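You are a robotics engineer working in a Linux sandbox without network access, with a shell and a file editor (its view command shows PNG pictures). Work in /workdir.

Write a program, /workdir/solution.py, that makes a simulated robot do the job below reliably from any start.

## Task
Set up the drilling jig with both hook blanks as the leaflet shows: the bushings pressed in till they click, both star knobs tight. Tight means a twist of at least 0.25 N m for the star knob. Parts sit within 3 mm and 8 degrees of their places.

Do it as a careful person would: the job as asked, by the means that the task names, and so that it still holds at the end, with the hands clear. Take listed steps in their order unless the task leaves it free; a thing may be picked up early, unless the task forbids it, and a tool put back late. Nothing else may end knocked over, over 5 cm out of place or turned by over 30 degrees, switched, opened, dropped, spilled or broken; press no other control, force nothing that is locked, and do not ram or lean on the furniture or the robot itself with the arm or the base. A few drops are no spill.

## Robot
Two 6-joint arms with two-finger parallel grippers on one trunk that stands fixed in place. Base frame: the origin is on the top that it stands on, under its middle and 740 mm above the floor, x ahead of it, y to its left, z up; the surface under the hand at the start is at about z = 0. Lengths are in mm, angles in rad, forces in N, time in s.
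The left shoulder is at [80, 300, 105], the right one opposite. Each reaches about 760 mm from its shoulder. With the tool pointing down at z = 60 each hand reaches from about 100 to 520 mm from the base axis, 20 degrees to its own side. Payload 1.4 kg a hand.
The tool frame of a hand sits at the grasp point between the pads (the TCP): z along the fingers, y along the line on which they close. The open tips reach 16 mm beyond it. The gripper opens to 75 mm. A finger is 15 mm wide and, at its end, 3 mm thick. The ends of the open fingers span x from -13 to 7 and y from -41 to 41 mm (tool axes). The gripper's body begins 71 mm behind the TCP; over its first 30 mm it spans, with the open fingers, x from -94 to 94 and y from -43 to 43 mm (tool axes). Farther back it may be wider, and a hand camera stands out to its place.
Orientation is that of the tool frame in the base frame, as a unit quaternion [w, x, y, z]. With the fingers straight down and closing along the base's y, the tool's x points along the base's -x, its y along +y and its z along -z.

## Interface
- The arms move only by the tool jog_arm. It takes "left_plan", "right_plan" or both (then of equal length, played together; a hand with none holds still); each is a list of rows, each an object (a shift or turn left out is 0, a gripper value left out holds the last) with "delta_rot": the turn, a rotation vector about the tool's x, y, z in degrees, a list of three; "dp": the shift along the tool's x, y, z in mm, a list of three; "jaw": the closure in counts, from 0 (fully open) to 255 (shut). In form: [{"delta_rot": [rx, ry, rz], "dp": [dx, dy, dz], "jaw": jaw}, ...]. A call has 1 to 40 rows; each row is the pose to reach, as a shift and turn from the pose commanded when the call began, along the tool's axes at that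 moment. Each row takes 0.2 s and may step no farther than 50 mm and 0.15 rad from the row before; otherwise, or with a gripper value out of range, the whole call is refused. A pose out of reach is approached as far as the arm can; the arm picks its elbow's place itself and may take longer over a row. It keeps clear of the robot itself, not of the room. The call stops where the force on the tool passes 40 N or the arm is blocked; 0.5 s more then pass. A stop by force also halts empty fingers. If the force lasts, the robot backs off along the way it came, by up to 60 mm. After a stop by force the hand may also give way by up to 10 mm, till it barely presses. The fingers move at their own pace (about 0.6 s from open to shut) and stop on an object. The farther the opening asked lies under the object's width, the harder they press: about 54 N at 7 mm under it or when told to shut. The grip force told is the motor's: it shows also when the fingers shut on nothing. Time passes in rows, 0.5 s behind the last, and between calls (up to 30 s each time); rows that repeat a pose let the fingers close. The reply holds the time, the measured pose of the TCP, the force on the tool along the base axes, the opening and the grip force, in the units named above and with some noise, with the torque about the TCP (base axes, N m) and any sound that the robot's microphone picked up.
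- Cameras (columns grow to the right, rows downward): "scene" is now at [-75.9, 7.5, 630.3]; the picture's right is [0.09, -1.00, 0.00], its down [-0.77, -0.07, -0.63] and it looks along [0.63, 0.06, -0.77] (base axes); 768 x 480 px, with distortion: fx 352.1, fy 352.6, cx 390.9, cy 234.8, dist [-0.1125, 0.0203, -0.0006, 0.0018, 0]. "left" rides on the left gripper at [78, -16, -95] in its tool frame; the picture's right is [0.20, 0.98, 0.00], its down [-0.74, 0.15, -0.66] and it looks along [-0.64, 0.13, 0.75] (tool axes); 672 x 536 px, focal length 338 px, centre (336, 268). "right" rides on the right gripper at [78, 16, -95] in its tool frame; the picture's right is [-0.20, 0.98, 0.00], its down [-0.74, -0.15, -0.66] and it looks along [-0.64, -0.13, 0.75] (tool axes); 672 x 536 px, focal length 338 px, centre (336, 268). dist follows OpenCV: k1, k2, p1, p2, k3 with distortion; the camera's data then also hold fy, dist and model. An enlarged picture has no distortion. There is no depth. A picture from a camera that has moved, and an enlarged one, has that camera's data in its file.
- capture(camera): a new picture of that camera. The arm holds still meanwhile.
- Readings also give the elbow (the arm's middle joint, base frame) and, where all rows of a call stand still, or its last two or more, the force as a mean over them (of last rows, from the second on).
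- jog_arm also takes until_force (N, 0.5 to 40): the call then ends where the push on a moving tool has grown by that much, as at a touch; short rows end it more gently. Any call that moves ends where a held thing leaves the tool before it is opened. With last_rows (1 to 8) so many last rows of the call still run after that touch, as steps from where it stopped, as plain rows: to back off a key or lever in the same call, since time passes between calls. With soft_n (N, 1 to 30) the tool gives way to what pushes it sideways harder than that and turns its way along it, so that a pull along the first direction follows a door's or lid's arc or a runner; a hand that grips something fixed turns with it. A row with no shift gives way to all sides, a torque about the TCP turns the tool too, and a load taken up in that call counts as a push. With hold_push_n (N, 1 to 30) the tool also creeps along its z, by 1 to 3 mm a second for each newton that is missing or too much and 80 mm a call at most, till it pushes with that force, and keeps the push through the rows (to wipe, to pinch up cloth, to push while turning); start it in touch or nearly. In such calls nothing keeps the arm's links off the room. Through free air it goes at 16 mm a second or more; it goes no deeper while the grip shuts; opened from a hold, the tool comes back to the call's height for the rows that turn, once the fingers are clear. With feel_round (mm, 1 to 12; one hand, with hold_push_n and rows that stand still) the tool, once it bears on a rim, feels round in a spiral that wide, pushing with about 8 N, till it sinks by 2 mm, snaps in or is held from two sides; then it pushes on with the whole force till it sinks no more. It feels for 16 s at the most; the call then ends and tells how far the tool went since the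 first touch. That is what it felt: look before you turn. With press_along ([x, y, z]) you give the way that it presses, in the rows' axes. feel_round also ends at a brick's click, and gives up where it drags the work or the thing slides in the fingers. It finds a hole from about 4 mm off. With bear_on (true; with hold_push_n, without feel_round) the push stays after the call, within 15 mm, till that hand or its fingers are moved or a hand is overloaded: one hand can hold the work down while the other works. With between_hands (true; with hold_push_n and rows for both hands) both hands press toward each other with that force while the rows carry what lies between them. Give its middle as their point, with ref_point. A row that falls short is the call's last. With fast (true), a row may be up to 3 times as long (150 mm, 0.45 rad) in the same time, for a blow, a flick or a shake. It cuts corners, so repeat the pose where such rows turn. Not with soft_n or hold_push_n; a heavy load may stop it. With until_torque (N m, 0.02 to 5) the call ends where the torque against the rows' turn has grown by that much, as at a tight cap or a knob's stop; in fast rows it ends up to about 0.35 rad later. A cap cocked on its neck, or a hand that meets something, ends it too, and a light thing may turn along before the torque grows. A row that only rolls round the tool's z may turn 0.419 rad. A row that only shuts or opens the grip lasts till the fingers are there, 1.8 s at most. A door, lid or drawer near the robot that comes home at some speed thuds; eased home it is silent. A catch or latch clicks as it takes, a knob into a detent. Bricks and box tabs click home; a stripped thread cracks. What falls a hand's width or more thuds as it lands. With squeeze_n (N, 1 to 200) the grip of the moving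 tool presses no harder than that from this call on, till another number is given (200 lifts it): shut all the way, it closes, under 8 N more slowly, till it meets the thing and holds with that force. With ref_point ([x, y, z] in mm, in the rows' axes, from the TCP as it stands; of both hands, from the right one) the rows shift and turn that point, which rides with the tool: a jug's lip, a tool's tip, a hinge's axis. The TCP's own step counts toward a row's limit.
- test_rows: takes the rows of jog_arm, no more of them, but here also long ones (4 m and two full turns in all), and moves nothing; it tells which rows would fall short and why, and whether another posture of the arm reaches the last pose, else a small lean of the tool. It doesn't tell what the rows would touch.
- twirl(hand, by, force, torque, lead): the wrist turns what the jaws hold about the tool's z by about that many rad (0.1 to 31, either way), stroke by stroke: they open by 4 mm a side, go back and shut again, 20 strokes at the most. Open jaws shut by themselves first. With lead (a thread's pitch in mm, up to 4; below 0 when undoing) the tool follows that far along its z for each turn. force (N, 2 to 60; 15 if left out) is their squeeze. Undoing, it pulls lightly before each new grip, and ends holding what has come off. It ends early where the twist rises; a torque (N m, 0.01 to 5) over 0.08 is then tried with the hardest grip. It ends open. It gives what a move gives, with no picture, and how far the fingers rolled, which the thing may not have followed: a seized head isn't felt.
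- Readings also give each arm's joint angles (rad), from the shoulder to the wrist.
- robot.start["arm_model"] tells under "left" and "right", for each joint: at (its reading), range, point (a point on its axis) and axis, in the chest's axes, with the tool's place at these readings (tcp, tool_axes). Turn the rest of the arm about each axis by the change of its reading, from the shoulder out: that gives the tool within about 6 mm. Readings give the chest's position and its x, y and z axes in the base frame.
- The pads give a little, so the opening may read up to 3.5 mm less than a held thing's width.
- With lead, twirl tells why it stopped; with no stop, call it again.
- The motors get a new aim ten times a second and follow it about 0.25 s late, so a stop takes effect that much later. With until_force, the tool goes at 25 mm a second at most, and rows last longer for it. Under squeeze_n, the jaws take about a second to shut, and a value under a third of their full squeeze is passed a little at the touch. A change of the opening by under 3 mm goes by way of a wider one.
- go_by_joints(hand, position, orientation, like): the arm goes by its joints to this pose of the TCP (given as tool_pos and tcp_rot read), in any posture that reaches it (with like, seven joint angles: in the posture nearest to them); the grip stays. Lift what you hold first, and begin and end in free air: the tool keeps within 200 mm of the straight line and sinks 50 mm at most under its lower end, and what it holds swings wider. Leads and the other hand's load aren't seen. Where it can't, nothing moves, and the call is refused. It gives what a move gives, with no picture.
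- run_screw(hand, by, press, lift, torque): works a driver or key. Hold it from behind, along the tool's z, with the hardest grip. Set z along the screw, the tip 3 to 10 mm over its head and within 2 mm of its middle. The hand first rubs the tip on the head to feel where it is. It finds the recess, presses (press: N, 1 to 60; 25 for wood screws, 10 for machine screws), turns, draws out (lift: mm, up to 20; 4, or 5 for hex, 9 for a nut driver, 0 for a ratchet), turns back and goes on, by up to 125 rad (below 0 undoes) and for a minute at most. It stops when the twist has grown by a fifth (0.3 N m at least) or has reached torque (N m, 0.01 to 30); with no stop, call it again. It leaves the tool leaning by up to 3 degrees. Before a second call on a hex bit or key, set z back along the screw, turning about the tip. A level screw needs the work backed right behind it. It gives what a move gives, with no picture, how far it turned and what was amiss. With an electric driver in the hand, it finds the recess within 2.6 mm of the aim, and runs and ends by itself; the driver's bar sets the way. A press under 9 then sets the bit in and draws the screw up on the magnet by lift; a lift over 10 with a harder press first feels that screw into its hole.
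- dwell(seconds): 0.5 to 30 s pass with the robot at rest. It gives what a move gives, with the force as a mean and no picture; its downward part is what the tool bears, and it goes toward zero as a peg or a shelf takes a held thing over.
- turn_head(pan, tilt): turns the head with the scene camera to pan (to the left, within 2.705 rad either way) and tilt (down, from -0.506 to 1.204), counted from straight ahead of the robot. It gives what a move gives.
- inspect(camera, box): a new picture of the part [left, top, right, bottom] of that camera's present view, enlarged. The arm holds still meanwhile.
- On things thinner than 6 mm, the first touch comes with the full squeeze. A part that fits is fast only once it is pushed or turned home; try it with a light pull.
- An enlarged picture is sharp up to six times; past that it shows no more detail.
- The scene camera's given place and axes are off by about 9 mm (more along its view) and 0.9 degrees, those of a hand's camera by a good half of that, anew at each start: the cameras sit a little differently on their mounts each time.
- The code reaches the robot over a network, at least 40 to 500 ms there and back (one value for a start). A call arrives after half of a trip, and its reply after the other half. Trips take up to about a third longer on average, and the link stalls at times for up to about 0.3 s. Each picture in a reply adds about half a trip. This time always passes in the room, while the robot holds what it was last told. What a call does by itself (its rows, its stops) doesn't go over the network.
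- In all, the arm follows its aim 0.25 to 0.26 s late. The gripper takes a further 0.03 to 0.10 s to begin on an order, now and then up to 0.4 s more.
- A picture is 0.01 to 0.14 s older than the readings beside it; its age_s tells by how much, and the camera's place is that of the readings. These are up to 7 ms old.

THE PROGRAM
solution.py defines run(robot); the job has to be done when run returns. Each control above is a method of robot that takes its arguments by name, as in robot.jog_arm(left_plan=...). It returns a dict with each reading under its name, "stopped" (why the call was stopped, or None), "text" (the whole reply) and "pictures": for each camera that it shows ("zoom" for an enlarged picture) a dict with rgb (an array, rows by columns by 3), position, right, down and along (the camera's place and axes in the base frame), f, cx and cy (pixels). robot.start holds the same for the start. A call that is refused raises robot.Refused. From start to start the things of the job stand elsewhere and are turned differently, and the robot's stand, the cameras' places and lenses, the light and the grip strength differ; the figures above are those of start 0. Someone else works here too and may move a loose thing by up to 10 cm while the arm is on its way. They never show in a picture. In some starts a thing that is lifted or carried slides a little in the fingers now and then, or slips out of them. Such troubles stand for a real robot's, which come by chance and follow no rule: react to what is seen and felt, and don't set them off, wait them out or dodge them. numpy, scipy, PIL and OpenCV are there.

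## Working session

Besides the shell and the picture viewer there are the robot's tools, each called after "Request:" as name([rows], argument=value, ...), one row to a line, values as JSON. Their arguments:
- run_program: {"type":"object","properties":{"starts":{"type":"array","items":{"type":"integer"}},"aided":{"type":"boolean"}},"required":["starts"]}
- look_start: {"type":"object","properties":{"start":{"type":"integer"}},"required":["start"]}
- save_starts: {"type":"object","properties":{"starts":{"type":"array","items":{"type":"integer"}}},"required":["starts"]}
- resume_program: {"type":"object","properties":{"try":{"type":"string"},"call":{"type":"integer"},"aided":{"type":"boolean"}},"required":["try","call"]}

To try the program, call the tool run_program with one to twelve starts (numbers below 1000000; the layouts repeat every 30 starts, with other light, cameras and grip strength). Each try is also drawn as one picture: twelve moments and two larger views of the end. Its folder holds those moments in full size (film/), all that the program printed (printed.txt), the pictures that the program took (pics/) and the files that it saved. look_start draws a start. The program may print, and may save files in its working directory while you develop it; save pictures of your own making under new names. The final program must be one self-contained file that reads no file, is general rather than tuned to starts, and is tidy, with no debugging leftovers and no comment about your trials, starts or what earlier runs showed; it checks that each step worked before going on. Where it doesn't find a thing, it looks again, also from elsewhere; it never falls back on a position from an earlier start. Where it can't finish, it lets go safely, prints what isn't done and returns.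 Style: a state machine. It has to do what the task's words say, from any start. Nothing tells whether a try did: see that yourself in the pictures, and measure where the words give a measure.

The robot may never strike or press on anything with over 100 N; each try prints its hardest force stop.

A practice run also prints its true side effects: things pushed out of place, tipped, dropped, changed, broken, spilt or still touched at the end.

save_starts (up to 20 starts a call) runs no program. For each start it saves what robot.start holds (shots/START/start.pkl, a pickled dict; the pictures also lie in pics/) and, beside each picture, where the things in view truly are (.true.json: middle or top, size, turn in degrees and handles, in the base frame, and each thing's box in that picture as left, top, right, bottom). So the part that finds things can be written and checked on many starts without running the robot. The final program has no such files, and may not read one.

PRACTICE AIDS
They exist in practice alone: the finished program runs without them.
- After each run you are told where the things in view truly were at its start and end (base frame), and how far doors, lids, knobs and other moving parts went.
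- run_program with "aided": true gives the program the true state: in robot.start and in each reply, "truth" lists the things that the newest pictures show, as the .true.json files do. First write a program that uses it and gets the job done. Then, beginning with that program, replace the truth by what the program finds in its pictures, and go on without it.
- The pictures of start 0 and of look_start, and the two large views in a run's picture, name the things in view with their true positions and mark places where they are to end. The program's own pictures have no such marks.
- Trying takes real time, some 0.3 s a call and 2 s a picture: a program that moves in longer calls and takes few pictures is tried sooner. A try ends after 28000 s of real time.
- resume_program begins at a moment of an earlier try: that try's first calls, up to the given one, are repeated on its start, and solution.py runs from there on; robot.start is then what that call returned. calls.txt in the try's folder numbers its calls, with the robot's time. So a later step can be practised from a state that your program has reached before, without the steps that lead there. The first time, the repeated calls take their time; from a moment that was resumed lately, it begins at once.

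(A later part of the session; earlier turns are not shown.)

```bash
cd /workdir; wc -l src/*.py; ls; ls tools
```

```text
  105 src/a_math.py
  121 src/b_shape.py
  246 src/c_models.py
  267 src/d_vision.py
   77 src/e_world.py
  297 src/f_arm.py
  132 src/g_plan.py
  164 src/h_find.py
  163 src/i_sight.py
  416 src/j_job.py
 1988 total
dev
exp
pics
runs
shots
solution.py
src
src_old
start0
tools
view
P.json
Q.json
att.py
build.py
bundle.pkl
bundle.py
dev.py
fake.py
finds.py
fingerfit.py
fits.py
geom.py
kincheck.py
kinfit.py
kinfit2.py
labels.txt
mont.py
plantest.py
resume.py
sub.py
summ.py
survey.py
tr.sh
```

```bash
cd /workdir; cat src/j_job.py
```

```text
# ---------------------------------------------------------------------------
# The job
# ---------------------------------------------------------------------------

State = enum.Enum('State', 'ORIENT SURVEY CHOOSE SEARCH EXAMINE APPROACH GRASP CARRY SET_DOWN INSERT '
                           'CHECK PRESS RUN_DOWN TIGHTEN RECOVER GIVE_UP FINISH END')

PATIENCE = 14       # how often a state may come up within one step of the leaflet
HEAD_POSES = ((0.0, 0.86), (0.2, 0.8), (-0.2, 0.8), (0.0, 0.95))
SPIRALS = ((3.0, 3), (3.8, 4), (4.6, 5), (5.6, 6))     # radius and rounds
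CLICK_FORCE = 26.0
TIGHT_TWIST = 0.6   # as read, which leaves room for the joints' friction in the reading


def vantage(arm, bearing, radius, height, spin):
    """A posture with the fingers down, given from the arm's pedestal."""
    foot = pose(arm.model.site[:3, 3] * (1, 1, 0))
    return arm.above(foot @ turn(Z, bearing) @ shift(radius, 0, height) @ turn(Z, spin) @ turn(Y, 180 * DEG), 0)


class Job:
    def __init__(self, robot):
        self.link, self.world = Link(robot), World()
        self.arms = [Arm(self.link, 'left', 1), Arm(self.link, 'right', -1)]
        self.sight = Sight(self.link, self.world, self.arms)
        self.seat = self.part = self.planner = self.transfer = self.arm = None
        self.oriented = False
        self.visits = Counter()

    def run(self, state=State.ORIENT):
        while state is not State.END:
            self.visits[state] += 1
            if self.visits[state] > PATIENCE:
                state = State.GIVE_UP
            try:
                state = getattr(self, state.name.lower())()
            except Trouble as trouble:
                print(f'{state.name.lower()}: {trouble}')
                state = State.RECOVER

    # States

    def orient(self):
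        """Find the board and the leaflet, and learn the errors of each arm."""
        for arm in self.arms:
            arm.follow([PARKED], jaw=FULL_OPENING)
        self.sight.locate_board(*HEAD_POSES[(self.visits[State.ORIENT] - 1) % len(HEAD_POSES)])
        for arm in self.arms:
            outward = self.world.things['base'].pose[:3, 3] - arm.model.site[:3, 3]
            for spin in (40 * DEG, -40 * DEG):
                arm.travel(vantage(arm, math.atan2(outward[Y], outward[X]), 240, 150, spin * arm.side), self.world.terrain())
                if not arm.model.sightings:
                    self.sight.locate_fingers(arm)
                self.sight.look(arm)
            if not arm.model.sightings:
                raise Trouble(f'the {arm.name} camera does not show the board')
            self.park(arm)
        self.oriented = True
        return State.SURVEY

    def survey(self):
        """Look over the whole table for the loose parts."""
        self.use(None)
        self.sight.survey()
        return State.CHOOSE

    def choose(self):
        """Take the next seat of the leaflet, and a loose part and a grip for it."""
        self.seat = next((seat for seat in self.world.seats if not seat.done), None)
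        if not self.seat:
            return State.TIGHTEN
        if self.seat.part:
            return State.RUN_DOWN if self.seat.kind is KNOB else State.PRESS
        parts = self.world.loose(self.seat.kind)
        if not parts:
            return State.SEARCH
        if self.part not in parts:
            self.part = max(parts, key=lambda part: part.pose[Y, 3])
        self.planner = Planner(self.world, self.arms, self.part, self.seat)
        self.transfer = self.planner.transfer()
        return State.APPROACH if self.transfer else State.EXAMINE

    def search(self):
        """Look with the hands' cameras where the scene camera cannot see."""
        kind = self.seat.kind
        for radius, spins, bearings in ((190, (75, -75), (-35, 35)), (330, (0,), (-70, -35, 0, 35, 70))):
            for arm in self.arms[::-1]:
                self.use(arm)
                for bearing, spin in itertools.product(bearings, spins):
                    with contextlib.suppress(NoWay):
                        arm.travel(vantage(arm, bearing * DEG, radius, 190, spin * DEG), self.world.terrain())
                        self.sight.take_stock([self.sight.look(arm)], kind, arm)
                    if self.world.loose(kind):
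                        return State.CHOOSE
        print(f'No {kind.name} is to be seen.')
        return State.SURVEY if self.visits[State.SEARCH] < 3 else State.GIVE_UP

    def examine(self):
        """Look closely, each time from another side, at a part for which no grip has been found."""
        place = self.part.pose[:3, 3]
        arm = self.use(min(self.arms, key=lambda arm: norm(arm.model.site[:3, 3] - place)))
        x, y, _ = place - arm.model.site[:3, 3]
        spin = (0, 60, -60)[self.visits[State.EXAMINE] % 3] * DEG
        arm.travel(vantage(arm, math.atan2(y, x), np.clip(math.hypot(x, y), 190, 440), 120, spin), self.world.terrain())
        self.sight.locate(arm, self.part)
        return State.CHOOSE

    def approach(self):
        """Hover over the part and locate it closely; the best grip may then be another."""
        part, earlier = self.part, self.transfer
        arm = self.use(earlier.arm)
        arm.travel(arm.above(earlier.pick, part.kind.clearance(part.pose) + 35), self.world.terrain(), earlier.grip.opening)
        self.sight.locate(arm, part)
        self.transfer = self.planner.transfer(earlier)
        if not self.transfer:
            return State.EXAMINE
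        distance, angle = gap(self.transfer.pick, earlier.pick)
        same = self.transfer.arm is arm and self.transfer.grip.pinch is earlier.grip.pinch
        return State.GRASP if same and distance < 20 and angle < 25 * DEG else State.APPROACH

    def grasp(self):
        """Go down to the part, shut the fingers on it and lift it."""
        arm, part, grip = self.arm, self.part, self.transfer.grip
        rise, on_part = part.kind.clearance(part.pose), inv(part.pose) @ self.transfer.pick
        arm.glide(withdrawn(self.transfer.pick, rise))
        slant = 0.2 if part.kind.long or np.abs(part.pose[Z, :3]).max() > 0.9999 else 2
        if not self.sight.refit(arm, self.sight.close_up(arm, part), part, (2, 2, 0.3 + slant / 3, slant, slant, 2)):
            return State.APPROACH
        pick = part.pose @ on_part
        arm.settle(withdrawn(pick, rise), 3)
        if arm.glide(pick, pace=8, may_touch=True, until_force=14) and gap(arm.tool, pick)[0] > 4:
            raise Trouble(f'the fingers met something on their way to the {part.kind.name}')
        arm.settle(pick, 1.5)
        arm.set_jaw(0)
        if not self.grips_part():
            raise Trouble(f'the fingers shut to {arm.width:.1f} mm on the {part.kind.name}')
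        arm.held, arm.hold = part, inv(arm.tool) @ part.pose
        arm.rise(rise, pace=12)
        self.sight.check_hold(arm)
        return State.CARRY

    def carry(self):
        """Bring the part over its seat, or over the place where it is to be put down."""
        arm, final = self.arm, self.transfer.final
        goal = self.over_seat(self.seat.entry + 6) if final else shift(z=15) @ self.transfer.put
        arm.travel(arm.above(goal, 8), self.world.terrain(without=self.part))
        arm.glide(goal, pace=10)
        return State.INSERT if final else State.SET_DOWN

    def set_down(self):
        """Put the part on the ground, to be taken up with another grip."""
        arm, part = self.arm, self.part
        self.sight.look(arm)
        self.sight.check_hold(arm)
        drop = self.planner.terrain.room(apply(part.pose, part.kind.shape.vertices), 0, 0)
        arm.glide(shift(z=-drop) @ arm.tool, pace=5, may_touch=True, until_force=8)
        self.let_go()
        return State.CHOOSE

    def insert(self):
        """Feel the part into the mouth of its seat, and push it down."""
        arm, seat, part = self.arm, self.seat, self.part
        self.aim()
        if not (self.find_mouth() and self.slide_down()):
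            arm.rise(max(seat.entry - self.misfit(part.pose)[1], 0) + 8, pace=6)
            if self.visits[State.INSERT] % 4 == 0:
                raise Trouble(f'the {seat.name} does not go in from this grip')
            return State.INSERT
        clicks = self.link.clicks
        if part.kind is BUSHING:
            arm.press(CLICK_FORCE, [arm.joints] * 10)
            seat.fast = self.link.clicks > clicks
        if part.kind is KNOB:
            self.start_thread()
        self.let_go()
        return State.CHECK

    def check(self):
        """See whether the part sits in its seat."""
        arm, seat, part = self.arm, self.seat, self.part
        rest = seat.let_go if part.kind is KNOB else 0
        left_at, goal = part.pose, shift(z=rest) @ part.kind.nearest_twin(self.world.seat_pose(seat), part.pose)
        part.pose = goal
        view = self.sight.look(arm)
        self.locate_jig(view)
        seen = self.sight.refit(arm, view if part.kind.long else self.sight.close_up(arm, part), part, (1.5, 1.5, 2.5, 2, 2, 2))
        aside, above = self.misfit(part.pose)
        if not seat.fast and (not seen or aside > 3 or above > rest + (7 if part.kind is BUSHING else 3)):
            print(f'The {seat.name} is not in its place yet.')
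            part.pose = part.pose if seen else left_at
            self.sight.locate(arm, part)
            return State.CHOOSE
        part.pose = pose((*part.pose[:2, 3], goal[Z, 3])) @ turn(Z, heading(part.pose))
        seat.part = part
        # A bushing that stays flush under the fingertips' push has clicked unheard.
        presses = self.visits[State.PRESS]
        if part.kind is KNOB or part.kind is BUSHING and not seat.fast and not (presses and above < min(presses, 2.5)):
            return State.CHOOSE
        return self.step_done()

    def press(self):
        """Push a bushing home with the shut fingertips."""
        arm, seat, part = self.use(self.transfer.arm), self.seat, self.part
        tool = pose(part.pose[:3, 3] + UP * part.kind.size[Z] / 2, self.transfer.put[:3, :3]) @ shift(-1, 0, -TIP)
        arm.travel(arm.above(tool, 25), self.world.terrain(), 0)
        self.sight.look(arm)
        arm.glide(shift(z=6) @ tool, pace=8)
        arm.settle(shift(z=6) @ tool, 1)
        clicks = self.link.clicks
        arm.press(4, [arm.joints] * 4)
        arm.press(CLICK_FORCE + 5, [arm.joints] * 10)
        arm.rise(30, pace=10)
        arm.set_jaw(FULL_OPENING / 2)
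        seat.part, seat.fast = None, self.link.clicks > clicks
        return State.CHECK

    def run_down(self):
        """Screw a knob down to just over the bar, which would tip if only one knob bore on it."""
        self.wind(self.seat, 0.9)
        return self.step_done() if self.height_of(self.seat) < 2.2 else State.RUN_DOWN

    def tighten(self):
        """Tighten the knobs in turn, till neither gives any more."""
        knobs = [seat for seat in self.world.seats[::-1] if seat.kind is KNOB]
        self.seat = next((seat for seat in knobs if not seat.fast), None)
        if not self.seat:
            return State.FINISH
        angle, tight = self.wind(self.seat, -2.5)
        if angle > 0.6:
            for seat in knobs:
                seat.fast = False
        self.seat.fast = tight and self.height_of(self.seat) < 2.5
        return State.TIGHTEN

    def recover(self):
        """Get the hand clear, put down what it holds, and look at the table anew."""
        if not self.oriented:
            return State.ORIENT
        arm = self.arm
        if arm and arm.held and self.grips_part():
            buried = -self.planner.terrain.room(apply(self.part.pose, self.part.kind.bulk), 2, 8)
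            arm.rise(max(buried, 0), pace=8)
            self.transfer = self.planner.way_out(self.transfer)
            return State.CARRY
        if arm and arm.held:
            self.world.remove(arm.held)
            arm.held = None
        if arm:
            arm.set_jaw(min(max(arm.width + 12, 30), FULL_OPENING), may_touch=True)
            if arm.tool[Z, 3] < 110:
                arm.rise(25, pace=8, may_touch=True)
        return State.SURVEY

    def give_up(self):
        """Lower what is held till it touches, let go and draw back."""
        arm = self.arm
        with contextlib.suppress(Trouble):
            if arm and arm.held:
                arm.glide(shift(z=-arm.held.kind.lowest(arm.held.pose)) @ arm.tool, pace=5, may_touch=True, until_force=10)
        with contextlib.suppress(Trouble):
            if arm and arm.held:
                self.let_go()
        return State.FINISH

    def finish(self):
        """Take the hands clear and report."""
        with contextlib.suppress(Trouble):
            self.use(None)
        undone = [f'the {seat.name} is not ' + ('in place' if not seat.part else 'tight' if seat.kind is KNOB else 'pressed home')
                  for seat in self.world.seats if not seat.done or seat.kind is KNOB and not seat.fast]
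        print(f'Not done: {"; ".join(undone)}.' if undone else 'The jig is set up.')
        return State.END

    # Parts of the states

    def step_done(self):
        self.seat.done = True
        self.visits.clear()
        return State.CHOOSE

    def park(self, arm):
        if np.abs(arm.joints - PARKED).max() > 0.1:
            arm.travel(PARKED, self.world.terrain(), jaw=FULL_OPENING)

    def use(self, arm):
        """Only one arm works at a time."""
        for other in self.arms:
            if other is not arm:
                self.park(other)
        self.arm = arm
        return arm

    def grips_part(self):
        return -5.5 < self.arm.width - self.transfer.grip.pinch.width < 3

    def let_go(self):
        arm, part = self.arm, self.part
        arm.held = None
        arm.set_jaw(self.transfer.grip.opening)
        arm.rise(part.kind.clearance(part.pose), pace=10)
        arm.follow([arm.above(arm.tool, 20)])

    def over_seat(self, height):
        """The tool's pose that holds the part so high over its seat."""
        goal = self.part.kind.nearest_twin(self.world.seat_pose(self.seat), self.transfer.put @ self.arm.hold)
        return shift(z=height) @ goal @ inv(self.arm.hold)

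    def misfit(self, T):
        """By how much a pose of the part lies, at most, beside and over its seat."""
        kind = self.part.kind
        miss = apply(T, kind.bulk) - apply(kind.nearest_twin(self.world.seat_pose(self.seat), T), kind.bulk)
        return norm(miss[:, :2], axis=1).max(), miss[:, Z].max()

    def height_of(self, seat):
        return (seat.part.pose - self.world.seat_pose(seat))[Z, 3]

    def locate_jig(self, view):
        """The jig has some play in its cleats, and each part in the jig."""
        world, sideways = self.world, (0.7, 0.7, 0.02, 0.01, 0.01, 0.3)
        self.sight.refit(self.arm, view, world.things['base'], sideways, riders=world.seated())
        if self.seat.host != 'base':
            self.sight.refit(self.arm, view, world.host(self.seat), sideways)

    def aim(self):
        """Steer the part close over its seat."""
        arm, seat = self.arm, self.seat
        for _ in range(3):
            arm.jog(arm.spiral(arm.tool, *SPIRALS[0]), may_touch=True)
            self.locate_jig(self.sight.look(arm))
            self.sight.check_hold(arm)
            goal = self.over_seat(seat.entry + 5)
            distance, angle = gap(goal, arm.tool)
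            if distance < 5 and angle * self.part.kind.radius < 3:
                break
            arm.glide(goal, pace=8)

    def find_mouth(self):
        """Circle on the rim with a light touch, aiming anew after each spiral. Tells whether the part has entered."""
        arm, seat = self.arm, self.seat
        centre = self.over_seat(seat.entry + 1.5)
        for spiral in SPIRALS:
            arm.press(1.5, arm.spiral(centre, *spiral))
            borne = self.sight.borne_pose(arm)
            if self.misfit(borne)[1] < seat.entry - 2.4:
                return True
            move = self.part.kind.nearest_twin(self.world.seat_pose(seat), borne) @ inv(borne)
            middle = borne[:3, 3]
            centre = about(middle, UP * heading(move), (apply(move, middle) - middle) * (1, 1, 0)) @ arm.tool
        return False

    def slide_down(self):
        """Push the part on, wriggling it past whatever it catches on. Tells whether it is near its place."""
        arm, seat, stalls = self.arm, self.seat, 0
        while stalls < 3:
            height = arm.tool[Z, 3]
            arm.press(4, arm.spiral(arm.tool, 2 + stalls, 2 + stalls))
            stalls += height - arm.tool[Z, 3] < 1.5
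            if self.misfit(self.part.pose)[1] < seat.let_go + 2.5 + 2 * stalls:
                break
        return self.misfit(self.sight.borne_pose(arm))[1] < min(seat.entry - 2.4, seat.let_go + 8)

    def start_thread(self):
        """Give the held knob its first turn, as far as the wrist allows."""
        arm, knob = self.arm, self.part
        start = knob.pose
        postures = arm.solve(np.array([about(start[:3, 3], -UP * k * STROKE_STEP) @ arm.tool for k in range(1, 13)]))
        postures = postures[np.cumprod(slack(postures) > 0.06) > 0]
        arm.jog(postures, may_touch=True, until_torque=0.35)

    def wind(self, seat, height):
        """Screw a knob down to a height over its seat, or till it is tight. Tells how far it turned, and if it is tight."""
        knob, terrain = seat.part, self.world.terrain(without=seat.part)
        arm, stroke = plan_stroke(sorted(self.arms, key=lambda arm: arm is not self.arm), terrain, knob.pose)
        self.use(arm).travel(arm.above(knob.pose @ stroke[0], 35), self.world.terrain(), KNOB_OPENING)
        self.locate_jig(self.sight.look(arm))
        knob.pose = pose((*self.world.seat_pose(seat)[:2, 3], knob.pose[Z, 3]), knob.pose[:3, :3])
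        arm.glide(knob.pose @ stroke[0], pace=8)
        lead = THREAD_PITCH * STROKE_STEP / (2 * math.pi)
        steps, turned, tight = round((self.height_of(seat) - height) / lead), 0.0, False
        while steps > 0 and not tight:
            tools = np.array([shift(z=-lead * k) @ knob.pose @ grip for k, grip in enumerate(stroke[:steps + 1])])
            arm.set_jaw(0)
            if not 30 < arm.width < 44:
                raise Trouble(f'the fingers shut to {arm.width:.1f} mm on the {seat.name}')
            if arm.jog(arm.solve(tools[1:]), may_touch=True, until_torque=0.3):
                tight = self.strain_knob(knob)
            done = int(np.argmin(gap(tools, arm.tool)[1]))
            knob.pose = shift(z=-lead * done) @ knob.pose
            steps, turned = steps - max(done, 4), turned + done * STROKE_STEP
            arm.set_jaw(KNOB_OPENING, may_touch=True)
            if steps > 0 and not tight:
                arm.jog(arm.solve(knob.pose @ stroke[done % 2:done + 1:2])[::-1], fast=True)
        arm.rise(35, pace=12)
        counted = knob.pose
        self.sight.look(arm)
        if not self.sight.refit(arm, self.sight.close_up(arm, knob), knob, (0.3, 0.3, 2, 0.1, 0.1, 8), spins=KNOB.spins):
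            raise Trouble(f'the {seat.name} is not seen on its stud')
        print(' knob', seat.name, turned, tight, 'counted', counted[2, 3], 'seen', knob.pose[:3, 3])
        return turned, tight

    def strain_knob(self, knob):
        """Turn on by small steps, reading the twist at rest. Tells whether it has become tight."""
        arm = self.arm
        for _ in range(10):
            if arm.twist > TIGHT_TWIST:
                return True
            posture = arm.solve(about(knob.pose[:3, 3], -UP * 0.03) @ arm.tool)
            if slack(posture) < 0.02:
                break
            arm.jog([posture], may_touch=True)
        return arm.twist > TIGHT_TWIST


def run(robot):
    Job(robot).run()
```

```bash
cd /workdir; cat src/a_math.py src/b_shape.py src/c_models.py
```

```text
"""Sets up the drilling jig as its leaflet shows.

All that is known of the room is kept as solids in the frame of the build
board. Cameras, arms and parts are located by fitting these solids to the edges
in the pictures, and each part is steered onto its seat under the hand's camera.
"""

import contextlib
import enum
import itertools
import math
from collections import Counter
from dataclasses import dataclass

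import cv2
import numpy as np
from scipy.spatial import ConvexHull
from scipy.spatial.transform import Rotation

# ---------------------------------------------------------------------------
# Poses (4 x 4 matrices, millimetres)
# ---------------------------------------------------------------------------

DEG = math.pi / 180
UP = np.array([0.0, 0.0, 1.0])
X, Y, Z = 0, 1, 2
inv = np.linalg.inv
norm = np.linalg.norm


class Trouble(Exception):
    """A step did not go as intended."""


class NoWay(Trouble):
    """A move was not begun, as the arm cannot make it."""


def pose(position=(0, 0, 0), rotation=None):
    T = np.eye(4)
    T[:3, 3] = position
    if rotation is not None:
        T[:3, :3] = rotation
    return T


def shift(x=0.0, y=0.0, z=0.0):
    return pose((x, y, z))


def turn(axis, angle):
    """Rotation about X, Y or Z; an array of angles gives an array of poses."""
    c, s = np.cos(angle), np.sin(angle)
    i, j = (axis + 1) % 3, (axis + 2) % 3
    T = np.zeros(np.shape(angle) + (4, 4)) + np.eye(4)
    T[..., i, i], T[..., i, j], T[..., j, i], T[..., j, j] = c, -s, s, c
    return T


def rot_matrix(vector):
    return cv2.Rodrigues(np.asarray(vector, float))[0]


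def rot_vector(T):
    return Rotation.from_matrix(T[..., :3, :3]).as_rotvec()


def about(point, vector, move=(0, 0, 0)):
    """Turn by a rotation vector about a point, then shift."""
    R = rot_matrix(vector)
    return pose(point - R @ point + move, R)


def apply(T, points):
    """Move points by a pose, or a list of points by each of many poses."""
    origin = T[:3, 3] if T.ndim == 2 else T[..., None, :3, 3]
    return np.asarray(points, float) @ np.swapaxes(T[..., :3, :3], -1, -2) + origin


def heading(T):
    return math.atan2(T[1, 0], T[0, 0])


def angle_between(a, b):
    return math.atan2(norm(np.cross(a, b)), np.dot(a, b))


def turn_onto(a, b):
    """The shortest rotation vector that takes direction a to direction b."""
    axis = np.cross(a, b)
    return axis / max(norm(axis), 1e-12) * angle_between(a, b)


def gap(A, B):
    """Distance and angle between poses."""
    cos = (np.sum(A[..., :3, :3] * B[..., :3, :3], (-1, -2)) - 1) / 2
    return norm(A[..., :3, 3] - B[..., :3, 3], axis=-1), np.arccos(np.clip(cos, -1, 1))


def between(A, B, count):
    """Poses in so many even steps along the straight line from A to B."""
    vector, move = rot_vector(B @ inv(A)), B[:3, 3] - A[:3, 3]
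    return np.array([about(A[:3, 3], vector * k, move * k) @ A for k in np.arange(1, count + 1) / count])



# ---------------------------------------------------------------------------
# Solids
# ---------------------------------------------------------------------------

# Log brightness, redness and blueness of each material, and their spreads.
PALETTE = {
    'unknown': (4.80, -0.10, -0.10, 3.00, 3.00, 3.00),
    'robot': (4.80, -0.10, -0.10, 3.00, 3.00, 3.00),
    'table': (5.00, -0.19, -0.02, 0.40, 0.08, 0.08),
    'paper': (5.30, -0.19, 0.00, 0.40, 0.10, 0.10),
    'board': (4.58, -0.41, -0.17, 0.40, 0.10, 0.09),
    'base': (5.15, -0.10, -0.17, 0.50, 0.09, 0.11),
    'cleat': (4.90, 0.00, -0.31, 0.50, 0.11, 0.13),
    'fence': (4.37, 0.05, -0.20, 0.40, 0.15, 0.13),
    'red': (4.35, 0.64, -0.07, 0.50, 0.25, 0.15),
    'blank': (4.80, -0.07, -0.21, 0.60, 0.10, 0.14),
    'steel': (4.95, -0.15, -0.07, 0.55, 0.12, 0.13),
    'blue': (4.66, -0.55, 0.51, 0.40, 0.20, 0.20),
    'brass': (4.25, 0.03, -1.00, 0.60, 0.25, 0.35),
    'black': (4.00, -0.20, 0.00, 0.50, 0.12, 0.13),
    'finger': (3.90, -0.20, 0.03, 0.50, 0.11, 0.11),
}
MATERIALS = list(PALETTE)
COLOURS = np.array(list(PALETTE.values()), np.float32)


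def rectangle(x0, x1, y0, y1):
    return np.array([(x0, y0), (x1, y0), (x1, y1), (x0, y1)], float)


def arc(x, y, radius, start, end, count):
    a = np.linspace(start, end, count) * DEG
    return np.stack([x + radius * np.cos(a), y + radius * np.sin(a)], 1)


def circle(radius, x=0.0, y=0.0, count=28):
    return arc(x, y, radius, 0, 360, count + 1)[:-1]


def inset(outline, by):
    """A counter-clockwise outline with its sides moved inward."""
    side = np.roll(outline, -1, 0) - outline
    inward = np.stack([-side[:, 1], side[:, 0]], 1) / norm(side, axis=1)[:, None]
    before = np.roll(inward, 1, 0)
    return outline + by * (inward + before) / (1 + np.sum(inward * before, 1))[:, None]


def ring(outline, z):
    return np.column_stack([outline, np.full(len(outline), float(z))])


def walls(outline, z0, z1, bevel=0.0):
    """The rings of an upright prism, with bevelled rims if asked."""
    if not bevel:
        return [ring(outline, z0), ring(outline, z1)]
    rim = inset(outline, bevel)
    return [ring(rim, z0), ring(outline, z0 + abs(bevel)), ring(outline, z1 - abs(bevel)), ring(rim, z1)]


def turned(profile, x=0.0, y=0.0):
    """The rings of a lathe part from its (radius, z) profile."""
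    return [ring(circle(r, x, y), z) for r, z in profile]


def block(material, x0, x1, y0, y1, z0, z1):
    return material, walls(rectangle(*sorted((x0, x1)), *sorted((y0, y1))), z0, z1), []


def lattice(low, high, spacing):
    """Points at most so far apart that fill a box."""
    axes = [np.linspace(a, b, math.ceil((b - a) / spacing) + 1) for a, b in zip(low, high)]
    return np.stack(np.meshgrid(*axes), -1).reshape(-1, len(axes))


class Shape:
    """Solids made of stacked rings, with sample points along their edges.

    Each solid is (material, rings, bores); a bore is a stack of rings too.
    """

    def __init__(self, solids, spacing=1.5):
        self.faces, materials, stacks = [], [], []
        for material, rings, bores in solids:
            bottom, top = [], []
            for k, stack in enumerate([rings, *bores]):
                first = sum(len(r) for r in stacks)
                stacks.extend(stack)
                index = first + np.arange(len(stack) * len(stack[0])).reshape(len(stack), -1)
                index = index[:, ::-1] if k else index
                bottom.append(index[0, ::-1])
                top.append(index[-1])
                for low, high in zip(index, index[1:]):
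                    quads = np.stack([low, np.roll(low, -1), np.roll(high, -1), high], 1)
                    self.faces.extend([quad] for quad in quads)
            self.faces.extend([bottom, top])
            materials.extend([MATERIALS.index(material)] * (len(self.faces) - len(materials)))
        self.vertices = np.vstack(stacks)
        self.materials = np.array(materials)
        corners = [self.vertices[loops[0]] for loops in self.faces]
        self.middles = np.array([c.mean(0) for c in corners])
        normals = np.array([np.cross(c, np.roll(c, -1, 0)).sum(0) for c in corners])
        self.normals = normals / norm(normals, axis=1)[:, None]
        self._sample_edges(spacing)

    def _sample_edges(self, spacing):
        owner = {(a, b): k for k, loops in enumerate(self.faces) for loop in loops
                 for a, b in zip(loop, np.roll(loop, -1))}
        edges = np.array([(a, b, k, owner[b, a]) for (a, b), k in owner.items() if a < b])
        span = self.vertices[edges[:, 1]] - self.vertices[edges[:, 0]]
        length = norm(span, axis=1)
        counts = np.maximum(np.round(length / spacing), 1).astype(int)
        self.edge_of = np.repeat(np.arange(len(edges)), counts)
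        self.fraction = np.concatenate([(np.arange(n) + 0.5) / n for n in counts])[:, None]
        self.ends = edges[self.edge_of, :2]
        self.sides = edges[self.edge_of, 2:]
        self.points = self.vertices[self.ends[:, 0]] + self.fraction * span[self.edge_of]
        self.tangents = (span / length[:, None])[self.edge_of]
        bend = np.sum(self.normals[self.sides[:, 0]] * self.normals[self.sides[:, 1]], 1)
        self.sharp = bend < math.cos(35 * DEG)

# ---------------------------------------------------------------------------
# The workplace, in the frame of the build board (origin on the table under its middle)
# ---------------------------------------------------------------------------

BOTH = (1, -1)
BOARD_SIZE, BOARD_TOP = (260, 680), 11.0
BASE_TOP, STUD_TOP = 29.0, 70.0
STUD_X, STUD_Y = -5.0, 98.0
THREAD_LENGTH, THREAD_PITCH = 7.3, 1.25
BASE_PLACE = shift(15)
LEAFLET_WIDTH, LEAFLET_DEPTH, LEAFLET_HEIGHT = 420.0, 150.0, 265.0

TABLE = Shape([block('table', -415, 370, -600, 600, -20, 0)], 200)
SURROUNDS = Shape([block('unknown', 355, 420, -700, 700, 0, 700), block('unknown', -480, 420, -700, -590, 0, 700),
                   block('unknown', -480, 420, 610, 700, 0, 80)], 200)
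BOARD = Shape([block('board', -130, 130, -340, 340, 0, BOARD_TOP)], 2.5)
FITTINGS = Shape([solid for s in BOTH for solid in (
    block('cleat', -7, 37, s * 121, s * 131, BOARD_TOP, 19.2),
    block('cleat', 15 + s * 56, 15 + s * 66, -40, 40, BOARD_TOP, 19.2),
    block('cleat', s * 80, s * 88, 166, 234, BOARD_TOP, 19),
    block('cleat', s * 80, s * 88, -200, -160, BOARD_TOP, 19),
    ('cleat', walls(rectangle(s * 35 - 15, s * 35 + 15, -255, -225), BOARD_TOP, 22),
     [walls(circle(6.9, s * 35, -240), BOARD_TOP, 22)]))])
BASE = Shape([block('base', -55, 55, -120, 120, BOARD_TOP, BASE_TOP),
              block('fence', -38, -23.4, -79.8, 79.8, BASE_TOP - 1, 34.1),
              *(('steel', turned([(3.95, BASE_TOP), (3.95, STUD_TOP - 0.9), (3.05, STUD_TOP)], STUD_X, s * STUD_Y), [])
                for s in BOTH)])
LEAFLET = Shape([('paper', [ring(rectangle(x, x + 4, -LEAFLET_WIDTH / 2, LEAFLET_WIDTH / 2), z)
                            for x, z in ((0, 0), (LEAFLET_DEPTH, LEAFLET_HEIGHT))], [])], 4)

# ---------------------------------------------------------------------------
# The robot's outward shape
# ---------------------------------------------------------------------------

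POST = Shape([('robot', [*turned([(58, 0), (58, 20), (36, 24)]), ring(circle(36, -150), 480)], [])], 200)
PEDESTAL = Shape([('robot', turned([(50, -105), (50, 60)]), []), block('robot', -38, 38, -104, 104, -105, -101)], 200)
LIMBS = [Shape([block('robot', *box)], 200) for box in (
    (-45, 45, -48, 48, -40, 310), (-45, 285, -45, 45, -40, 105), (-40, 40, -45, 45, -110, 40), (-95, 110, -50, 50, -190, 16))]

TIP = 16.0
FULL_OPENING = 75.0
# Sections of a finger in the tool frame: z, back and front x, inner and outer y from the pad.
FINGER_SECTIONS = np.array([(-60.8, -88.0, 4.0, 5.45, 25.2), (-48.7, -63.4, 6.0, 3.07, 23.2),
                            (-11.4, -28.7, 6.66, 0.64, 7.05), (11.6, -8.7, 6.3, -0.25, 3.3),
                            (TIP, -3.4, 5.85, 0.0, 2.64)])
PALM = Shape([block('finger', -92, 4, -45, 45, -100, -70)], 200)


def finger_shape(side, with_carriage):
    rings = [ring(rectangle(back, front, *sorted((side * inner, side * outer))), z)
             for z, back, front, inner, outer in FINGER_SECTIONS]
    carriage = [block('finger', -15.8, 6.3, -35.4 * side, 22.9 * side, -68.8, -63)] if with_carriage else []
    return Shape([('finger', rings, []), *carriage], 1.0)


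FINGERS = {(side, carriage): finger_shape(side, carriage) for side in BOTH for carriage in (False, True)}


def finger_points(opening, levels):
    """Points on both fingers' sections at these levels."""
    points = []
    for z in levels:
        back, front, inner, outer = (np.interp(z, FINGER_SECTIONS[:, 0], column) for column in FINGER_SECTIONS.T[1:])
        points.append(lattice((back, inner + opening / 2, z), (front, outer + opening / 2, z), 7 - z / 8))
    points = np.vstack(points)
    return np.vstack([points, points * (1, -1, 1)])


def hand_points(side, opening):
    """Points on the fingertips, on the rest of the fingers, and on the body and its camera."""
    body = np.vstack([lattice((-92, -45, -100), (6, 45, -70), 30), lattice((-80, -36, -170), (-8, 36, -130), 40),
                      lattice((66, -14, -116), (94, 14, -90), 14) - (0, 16 * side, 0)])
    return finger_points(opening, (TIP, 11.6, 6)), finger_points(opening, (-2, -11, -23, -36, -49, -61)), body


# ---------------------------------------------------------------------------
# The parts: their shapes, their symmetries and the ways to grip them
# ---------------------------------------------------------------------------

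LEAN_STEP = 7.5 * DEG
LEANS = np.arange(0, 360, 7.5) * DEG


@dataclass
class Pinch:
    """The fingers close along an axis of the part through a centre, from any side round that axis."""
    centre: tuple
    axis: int
    width: float
    depths: tuple       # how far the tips may reach past the centre, best first
    seats: bool = True  # whether the part may go onto the jig from this grip


@dataclass
class Grip:
    tool: np.ndarray    # in the part's frame
    pinch: Pinch
    cost: float

    @property
    def opening(self):
        return min(self.pinch.width + 13, FULL_OPENING)


class Kind:
    """A kind of part. Its frame lies in its middle, with z up as it sits in the jig."""

    def __init__(self, name, solids, pieces, fold, pinches, rests, spacing=1.5, spins=(0,)):
        self.name, self.shape = name, Shape(solids, spacing)
        self.spins = turn(Z, np.array(spins) * DEG)     # turns by which a round part looks a little different
        self.pieces = [np.vstack(rings) for rings in pieces]
        # A part is known by the colour of its last solid.
        self.material, mark, _ = solids[-1]
        self.marks = self.pieces if len(solids) == 1 else [np.vstack(mark)]
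        self.area = ConvexHull(np.vstack(self.marks)[:, :2]).volume
        self.round = fold > 2
        self.twins = turn(Z, np.arange(fold) * 360 / fold * DEG)
        self.rests = rests
        self.size = np.ptp(self.shape.vertices, axis=0)
        self.radius = norm(self.shape.vertices, axis=1).max()
        self.long = self.radius > 60
        self.bulk = lattice(-self.size / 2, self.size / 2, 10)
        self.attitudes = list(self._attitudes(fold))
        hulls = [ConvexHull(piece).equations for piece in self.pieces]
        self.grips = [self._grip(pinch, flip, rank, lean, hulls) for pinch in pinches
                      for flip in (BOTH if fold == 1 else (1,)) for rank in range(len(pinch.depths)) for lean in LEANS]

    def _attitudes(self, fold):
        """The ways in which the part may lie, each with its odds."""
        if self.round:
            tilts = [turn(Y, tilt * DEG) for tilt in (0, 25, 50, 75, 100, 125, 155, 180)]
        else:
            tilts = [turn(X, tilt * DEG) for tilt in ((0, 90, 180, 270) if len(self.rests) > 1 else (0,))]
        for number, tilt in enumerate(tilts):
            count = max(round(16 * norm(tilt[:2, 2])), 1) if self.round else round(self.radius / 1.5 / fold)
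            for yaw in np.arange(count) * 360 / count / (1 if self.round else fold):
                yield turn(Z, yaw * DEG) @ tilt, 0.95 if number else 1.0

    @staticmethod
    def _grip(pinch, flip, rank, lean, hulls):
        y, z = flip * np.eye(3)[pinch.axis], -np.eye(3)[Y if pinch.axis == Z else Z]
        square = pose(pinch.centre, np.stack([np.cross(y, z), y, z], 1))
        tool = square @ turn(Y, lean) @ shift(z=pinch.depths[rank] - TIP)
        fingers = apply(tool, finger_points(pinch.width + 4, (TIP, 10, 4, -2, -8, -14, -20, -30, -40)))
        blocked = any(np.any(np.all(fingers @ hull[:, :3].T + hull[:, 3] < 1, 1)) for hull in hulls)
        return Grip(tool, pinch, math.inf if blocked else 0.6 * rank + (0 if pinch.seats else 3))

    def lowest(self, T):
        return apply(T, self.shape.vertices)[:, 2].min()

    def highest(self, T):
        return apply(T, self.shape.vertices)[:, 2].max()

    def clearance(self, T):
        """How far the fingers have to rise from a grip to be clear of the part."""
        return self.highest(T) - T[2, 3] + 12

    def nearest_twin(self, goal, T):
        """Of the poses that look just like the goal, the one that T reaches with the least turn."""
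        if self.round:
            return pose(goal[:3, 3], rot_matrix(turn_onto(T[:3, 2], goal[:3, 2])) @ T[:3, :3])
        twins = goal @ self.twins
        return twins[np.argmin(gap(twins, T)[1])]


def nest_plate():
    outside = walls(rectangle(-112, 112, -26, 26), -4, 4)
    holes = [walls(circle(4.6, s * STUD_Y, -8), -4, 4) for s in BOTH]
    pocket = np.array([(-35.7, -20.7), (35.7, -20.7), (35.7, 20.7), (5, 20.7), (5, 4.7), (-35.7, 4.7)])
    pockets = [walls(pocket + (s * 43, 0), -4, 4) for s in BOTH]
    return Kind('nest plate', [('red', outside, holes + pockets)], [outside], 1,
                [Pinch((-2, 0, 0), Y, 52, (2.5, 1.2, 0, -1))], [np.eye(4)])


def guide_bar():
    outside = walls(rectangle(-112, 112, -14, 14), -5, 5)
    holes = [walls(circle(r, s * x), -5, 5) for s in BOTH for r, x in ((4.3, STUD_Y), (6, 43))]
    return Kind('guide bar', [('steel', outside, holes), block('blue', -26, 26, -8, 8, 4.8, 5.1)], [outside], 2,
                [Pinch((0, 0, 0), Y, 28, (3.3, 2, 0.5))], [np.eye(4)])


def hook_blank():
    heel, tip = arc(28, -13, 7, -90, 0, 6), arc(27.2, 12.2, 7.8, 0, 170, 11)
    outline = np.vstack([[(-35, -20)], heel, tip, arc(11.3, 12.7, 8.9, -12, -80, 5), [(10.5, 3.8), (-35, 3.8)]])
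    shank, hook = np.vstack([[(-35, -20)], heel, [(35, 3.8), (-35, 3.8)]]), np.vstack([[(16, 3.8), (35, 3.8)], tip])
    pinches = [Pinch((-6, -8, 4.5), Y, 24, (3.8, 2.3, 0.8)), Pinch((0, -4.5, 0), X, 70, (5, 3), False),
               Pinch((0, -8, 0), Z, 19, (5,), False)]
    return Kind('hook blank', [('blank', walls(outline, -9.4, 9.4), [])],
                [walls(shank, -9.4, 9.4), walls(hook, -9.4, 9.4)], 1, pinches, [np.eye(4), turn(X, 90 * DEG)], 1.0)


def drill_bushing():
    outside = turned([(4.8, -9), (6, -7.8), (6, 1), (8.3, 1), (9, 1.7), (9, 8.3), (8.3, 9)])
    bore = turned([(3.2, -9), (2.5, -8.3), (2.5, 8.3), (3.2, 9)])
    return Kind('drill bushing', [('brass', outside, [bore])], [outside[:3], outside[3:]], 24,
                [Pinch((0, 0, 5), Y, 18, (2.6, 1.3)), Pinch((0, 0, -4), Y, 12, (2.6, 1.3), False)], [np.eye(4), turn(Y, 90 * DEG)], 0.6)


def star_knob():
    def section(z, radius, lobes=0.0):
        a = np.arange(40) * 9 * DEG
        return ring(circle(1, count=40) * (radius + lobes * np.cos(5 * a))[:, None], z - 12.5)

    outside = [section(0, 10.3), section(10.5, 10.3), section(10.5, 16.5, 1.7), section(12.9, 19, 1.7),
               section(21.8, 19, 1.7), section(25, 16.5, 1.7)]
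    return Kind('star knob', [('black', outside, [turned([(4.2, -12.5), (4.2, 12.5)])])],
                [outside[:2], outside[2:]], 20, [Pinch((0, 0, 5), Y, 40, (6.5, 3.5))], [np.eye(4), turn(Y, 90 * DEG)], 1.0,
                (0, 24, 48))


KINDS = PLATE, BLANK, BAR, BUSHING, KNOB = nest_plate(), hook_blank(), guide_bar(), drill_bushing(), star_knob()


@dataclass(eq=False)
class Thing:
    name: str
    shape: Shape
    pose: np.ndarray
    kind: Kind = None


@dataclass(eq=False)
class Seat:
    """A place in the jig, given in the frame of the base or of the part that carries it."""
    name: str
    kind: Kind
    host: str
    place: np.ndarray
    entry: float        # how far over its place the part first meets the jig
    let_go: float = 0.0  # how far over its place the fingers have to leave it
    part: Thing = None
    done: bool = False
    fast: bool = False  # whether a bushing has clicked, or a knob is tight


def leaflet_steps():
    """The seats in the leaflet's order, the left one of a pair first."""
    sides = (('left', 1), ('right', -1))
    return [
        Seat('nest plate', PLATE, 'base', shift(STUD_X + 8, 0, 33) @ turn(Z, -90 * DEG), 41, 4),
        *(Seat(f'{name} blank', BLANK, 'nest plate', shift(-43 * s, 0, 5.5), 8, 0.5) for name, s in sides),
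        Seat('guide bar', BAR, 'base', shift(STUD_X, 0, 53) @ turn(Z, -90 * DEG), 22),
        *(Seat(f'{name} bushing', BUSHING, 'guide bar', shift(-43 * s, 0, 4), 10) for name, s in sides),
        *(Seat(f'{name} knob', KNOB, 'base', shift(STUD_X, STUD_Y * s, 70.5), 12, THREAD_LENGTH) for name, s in sides)]
```

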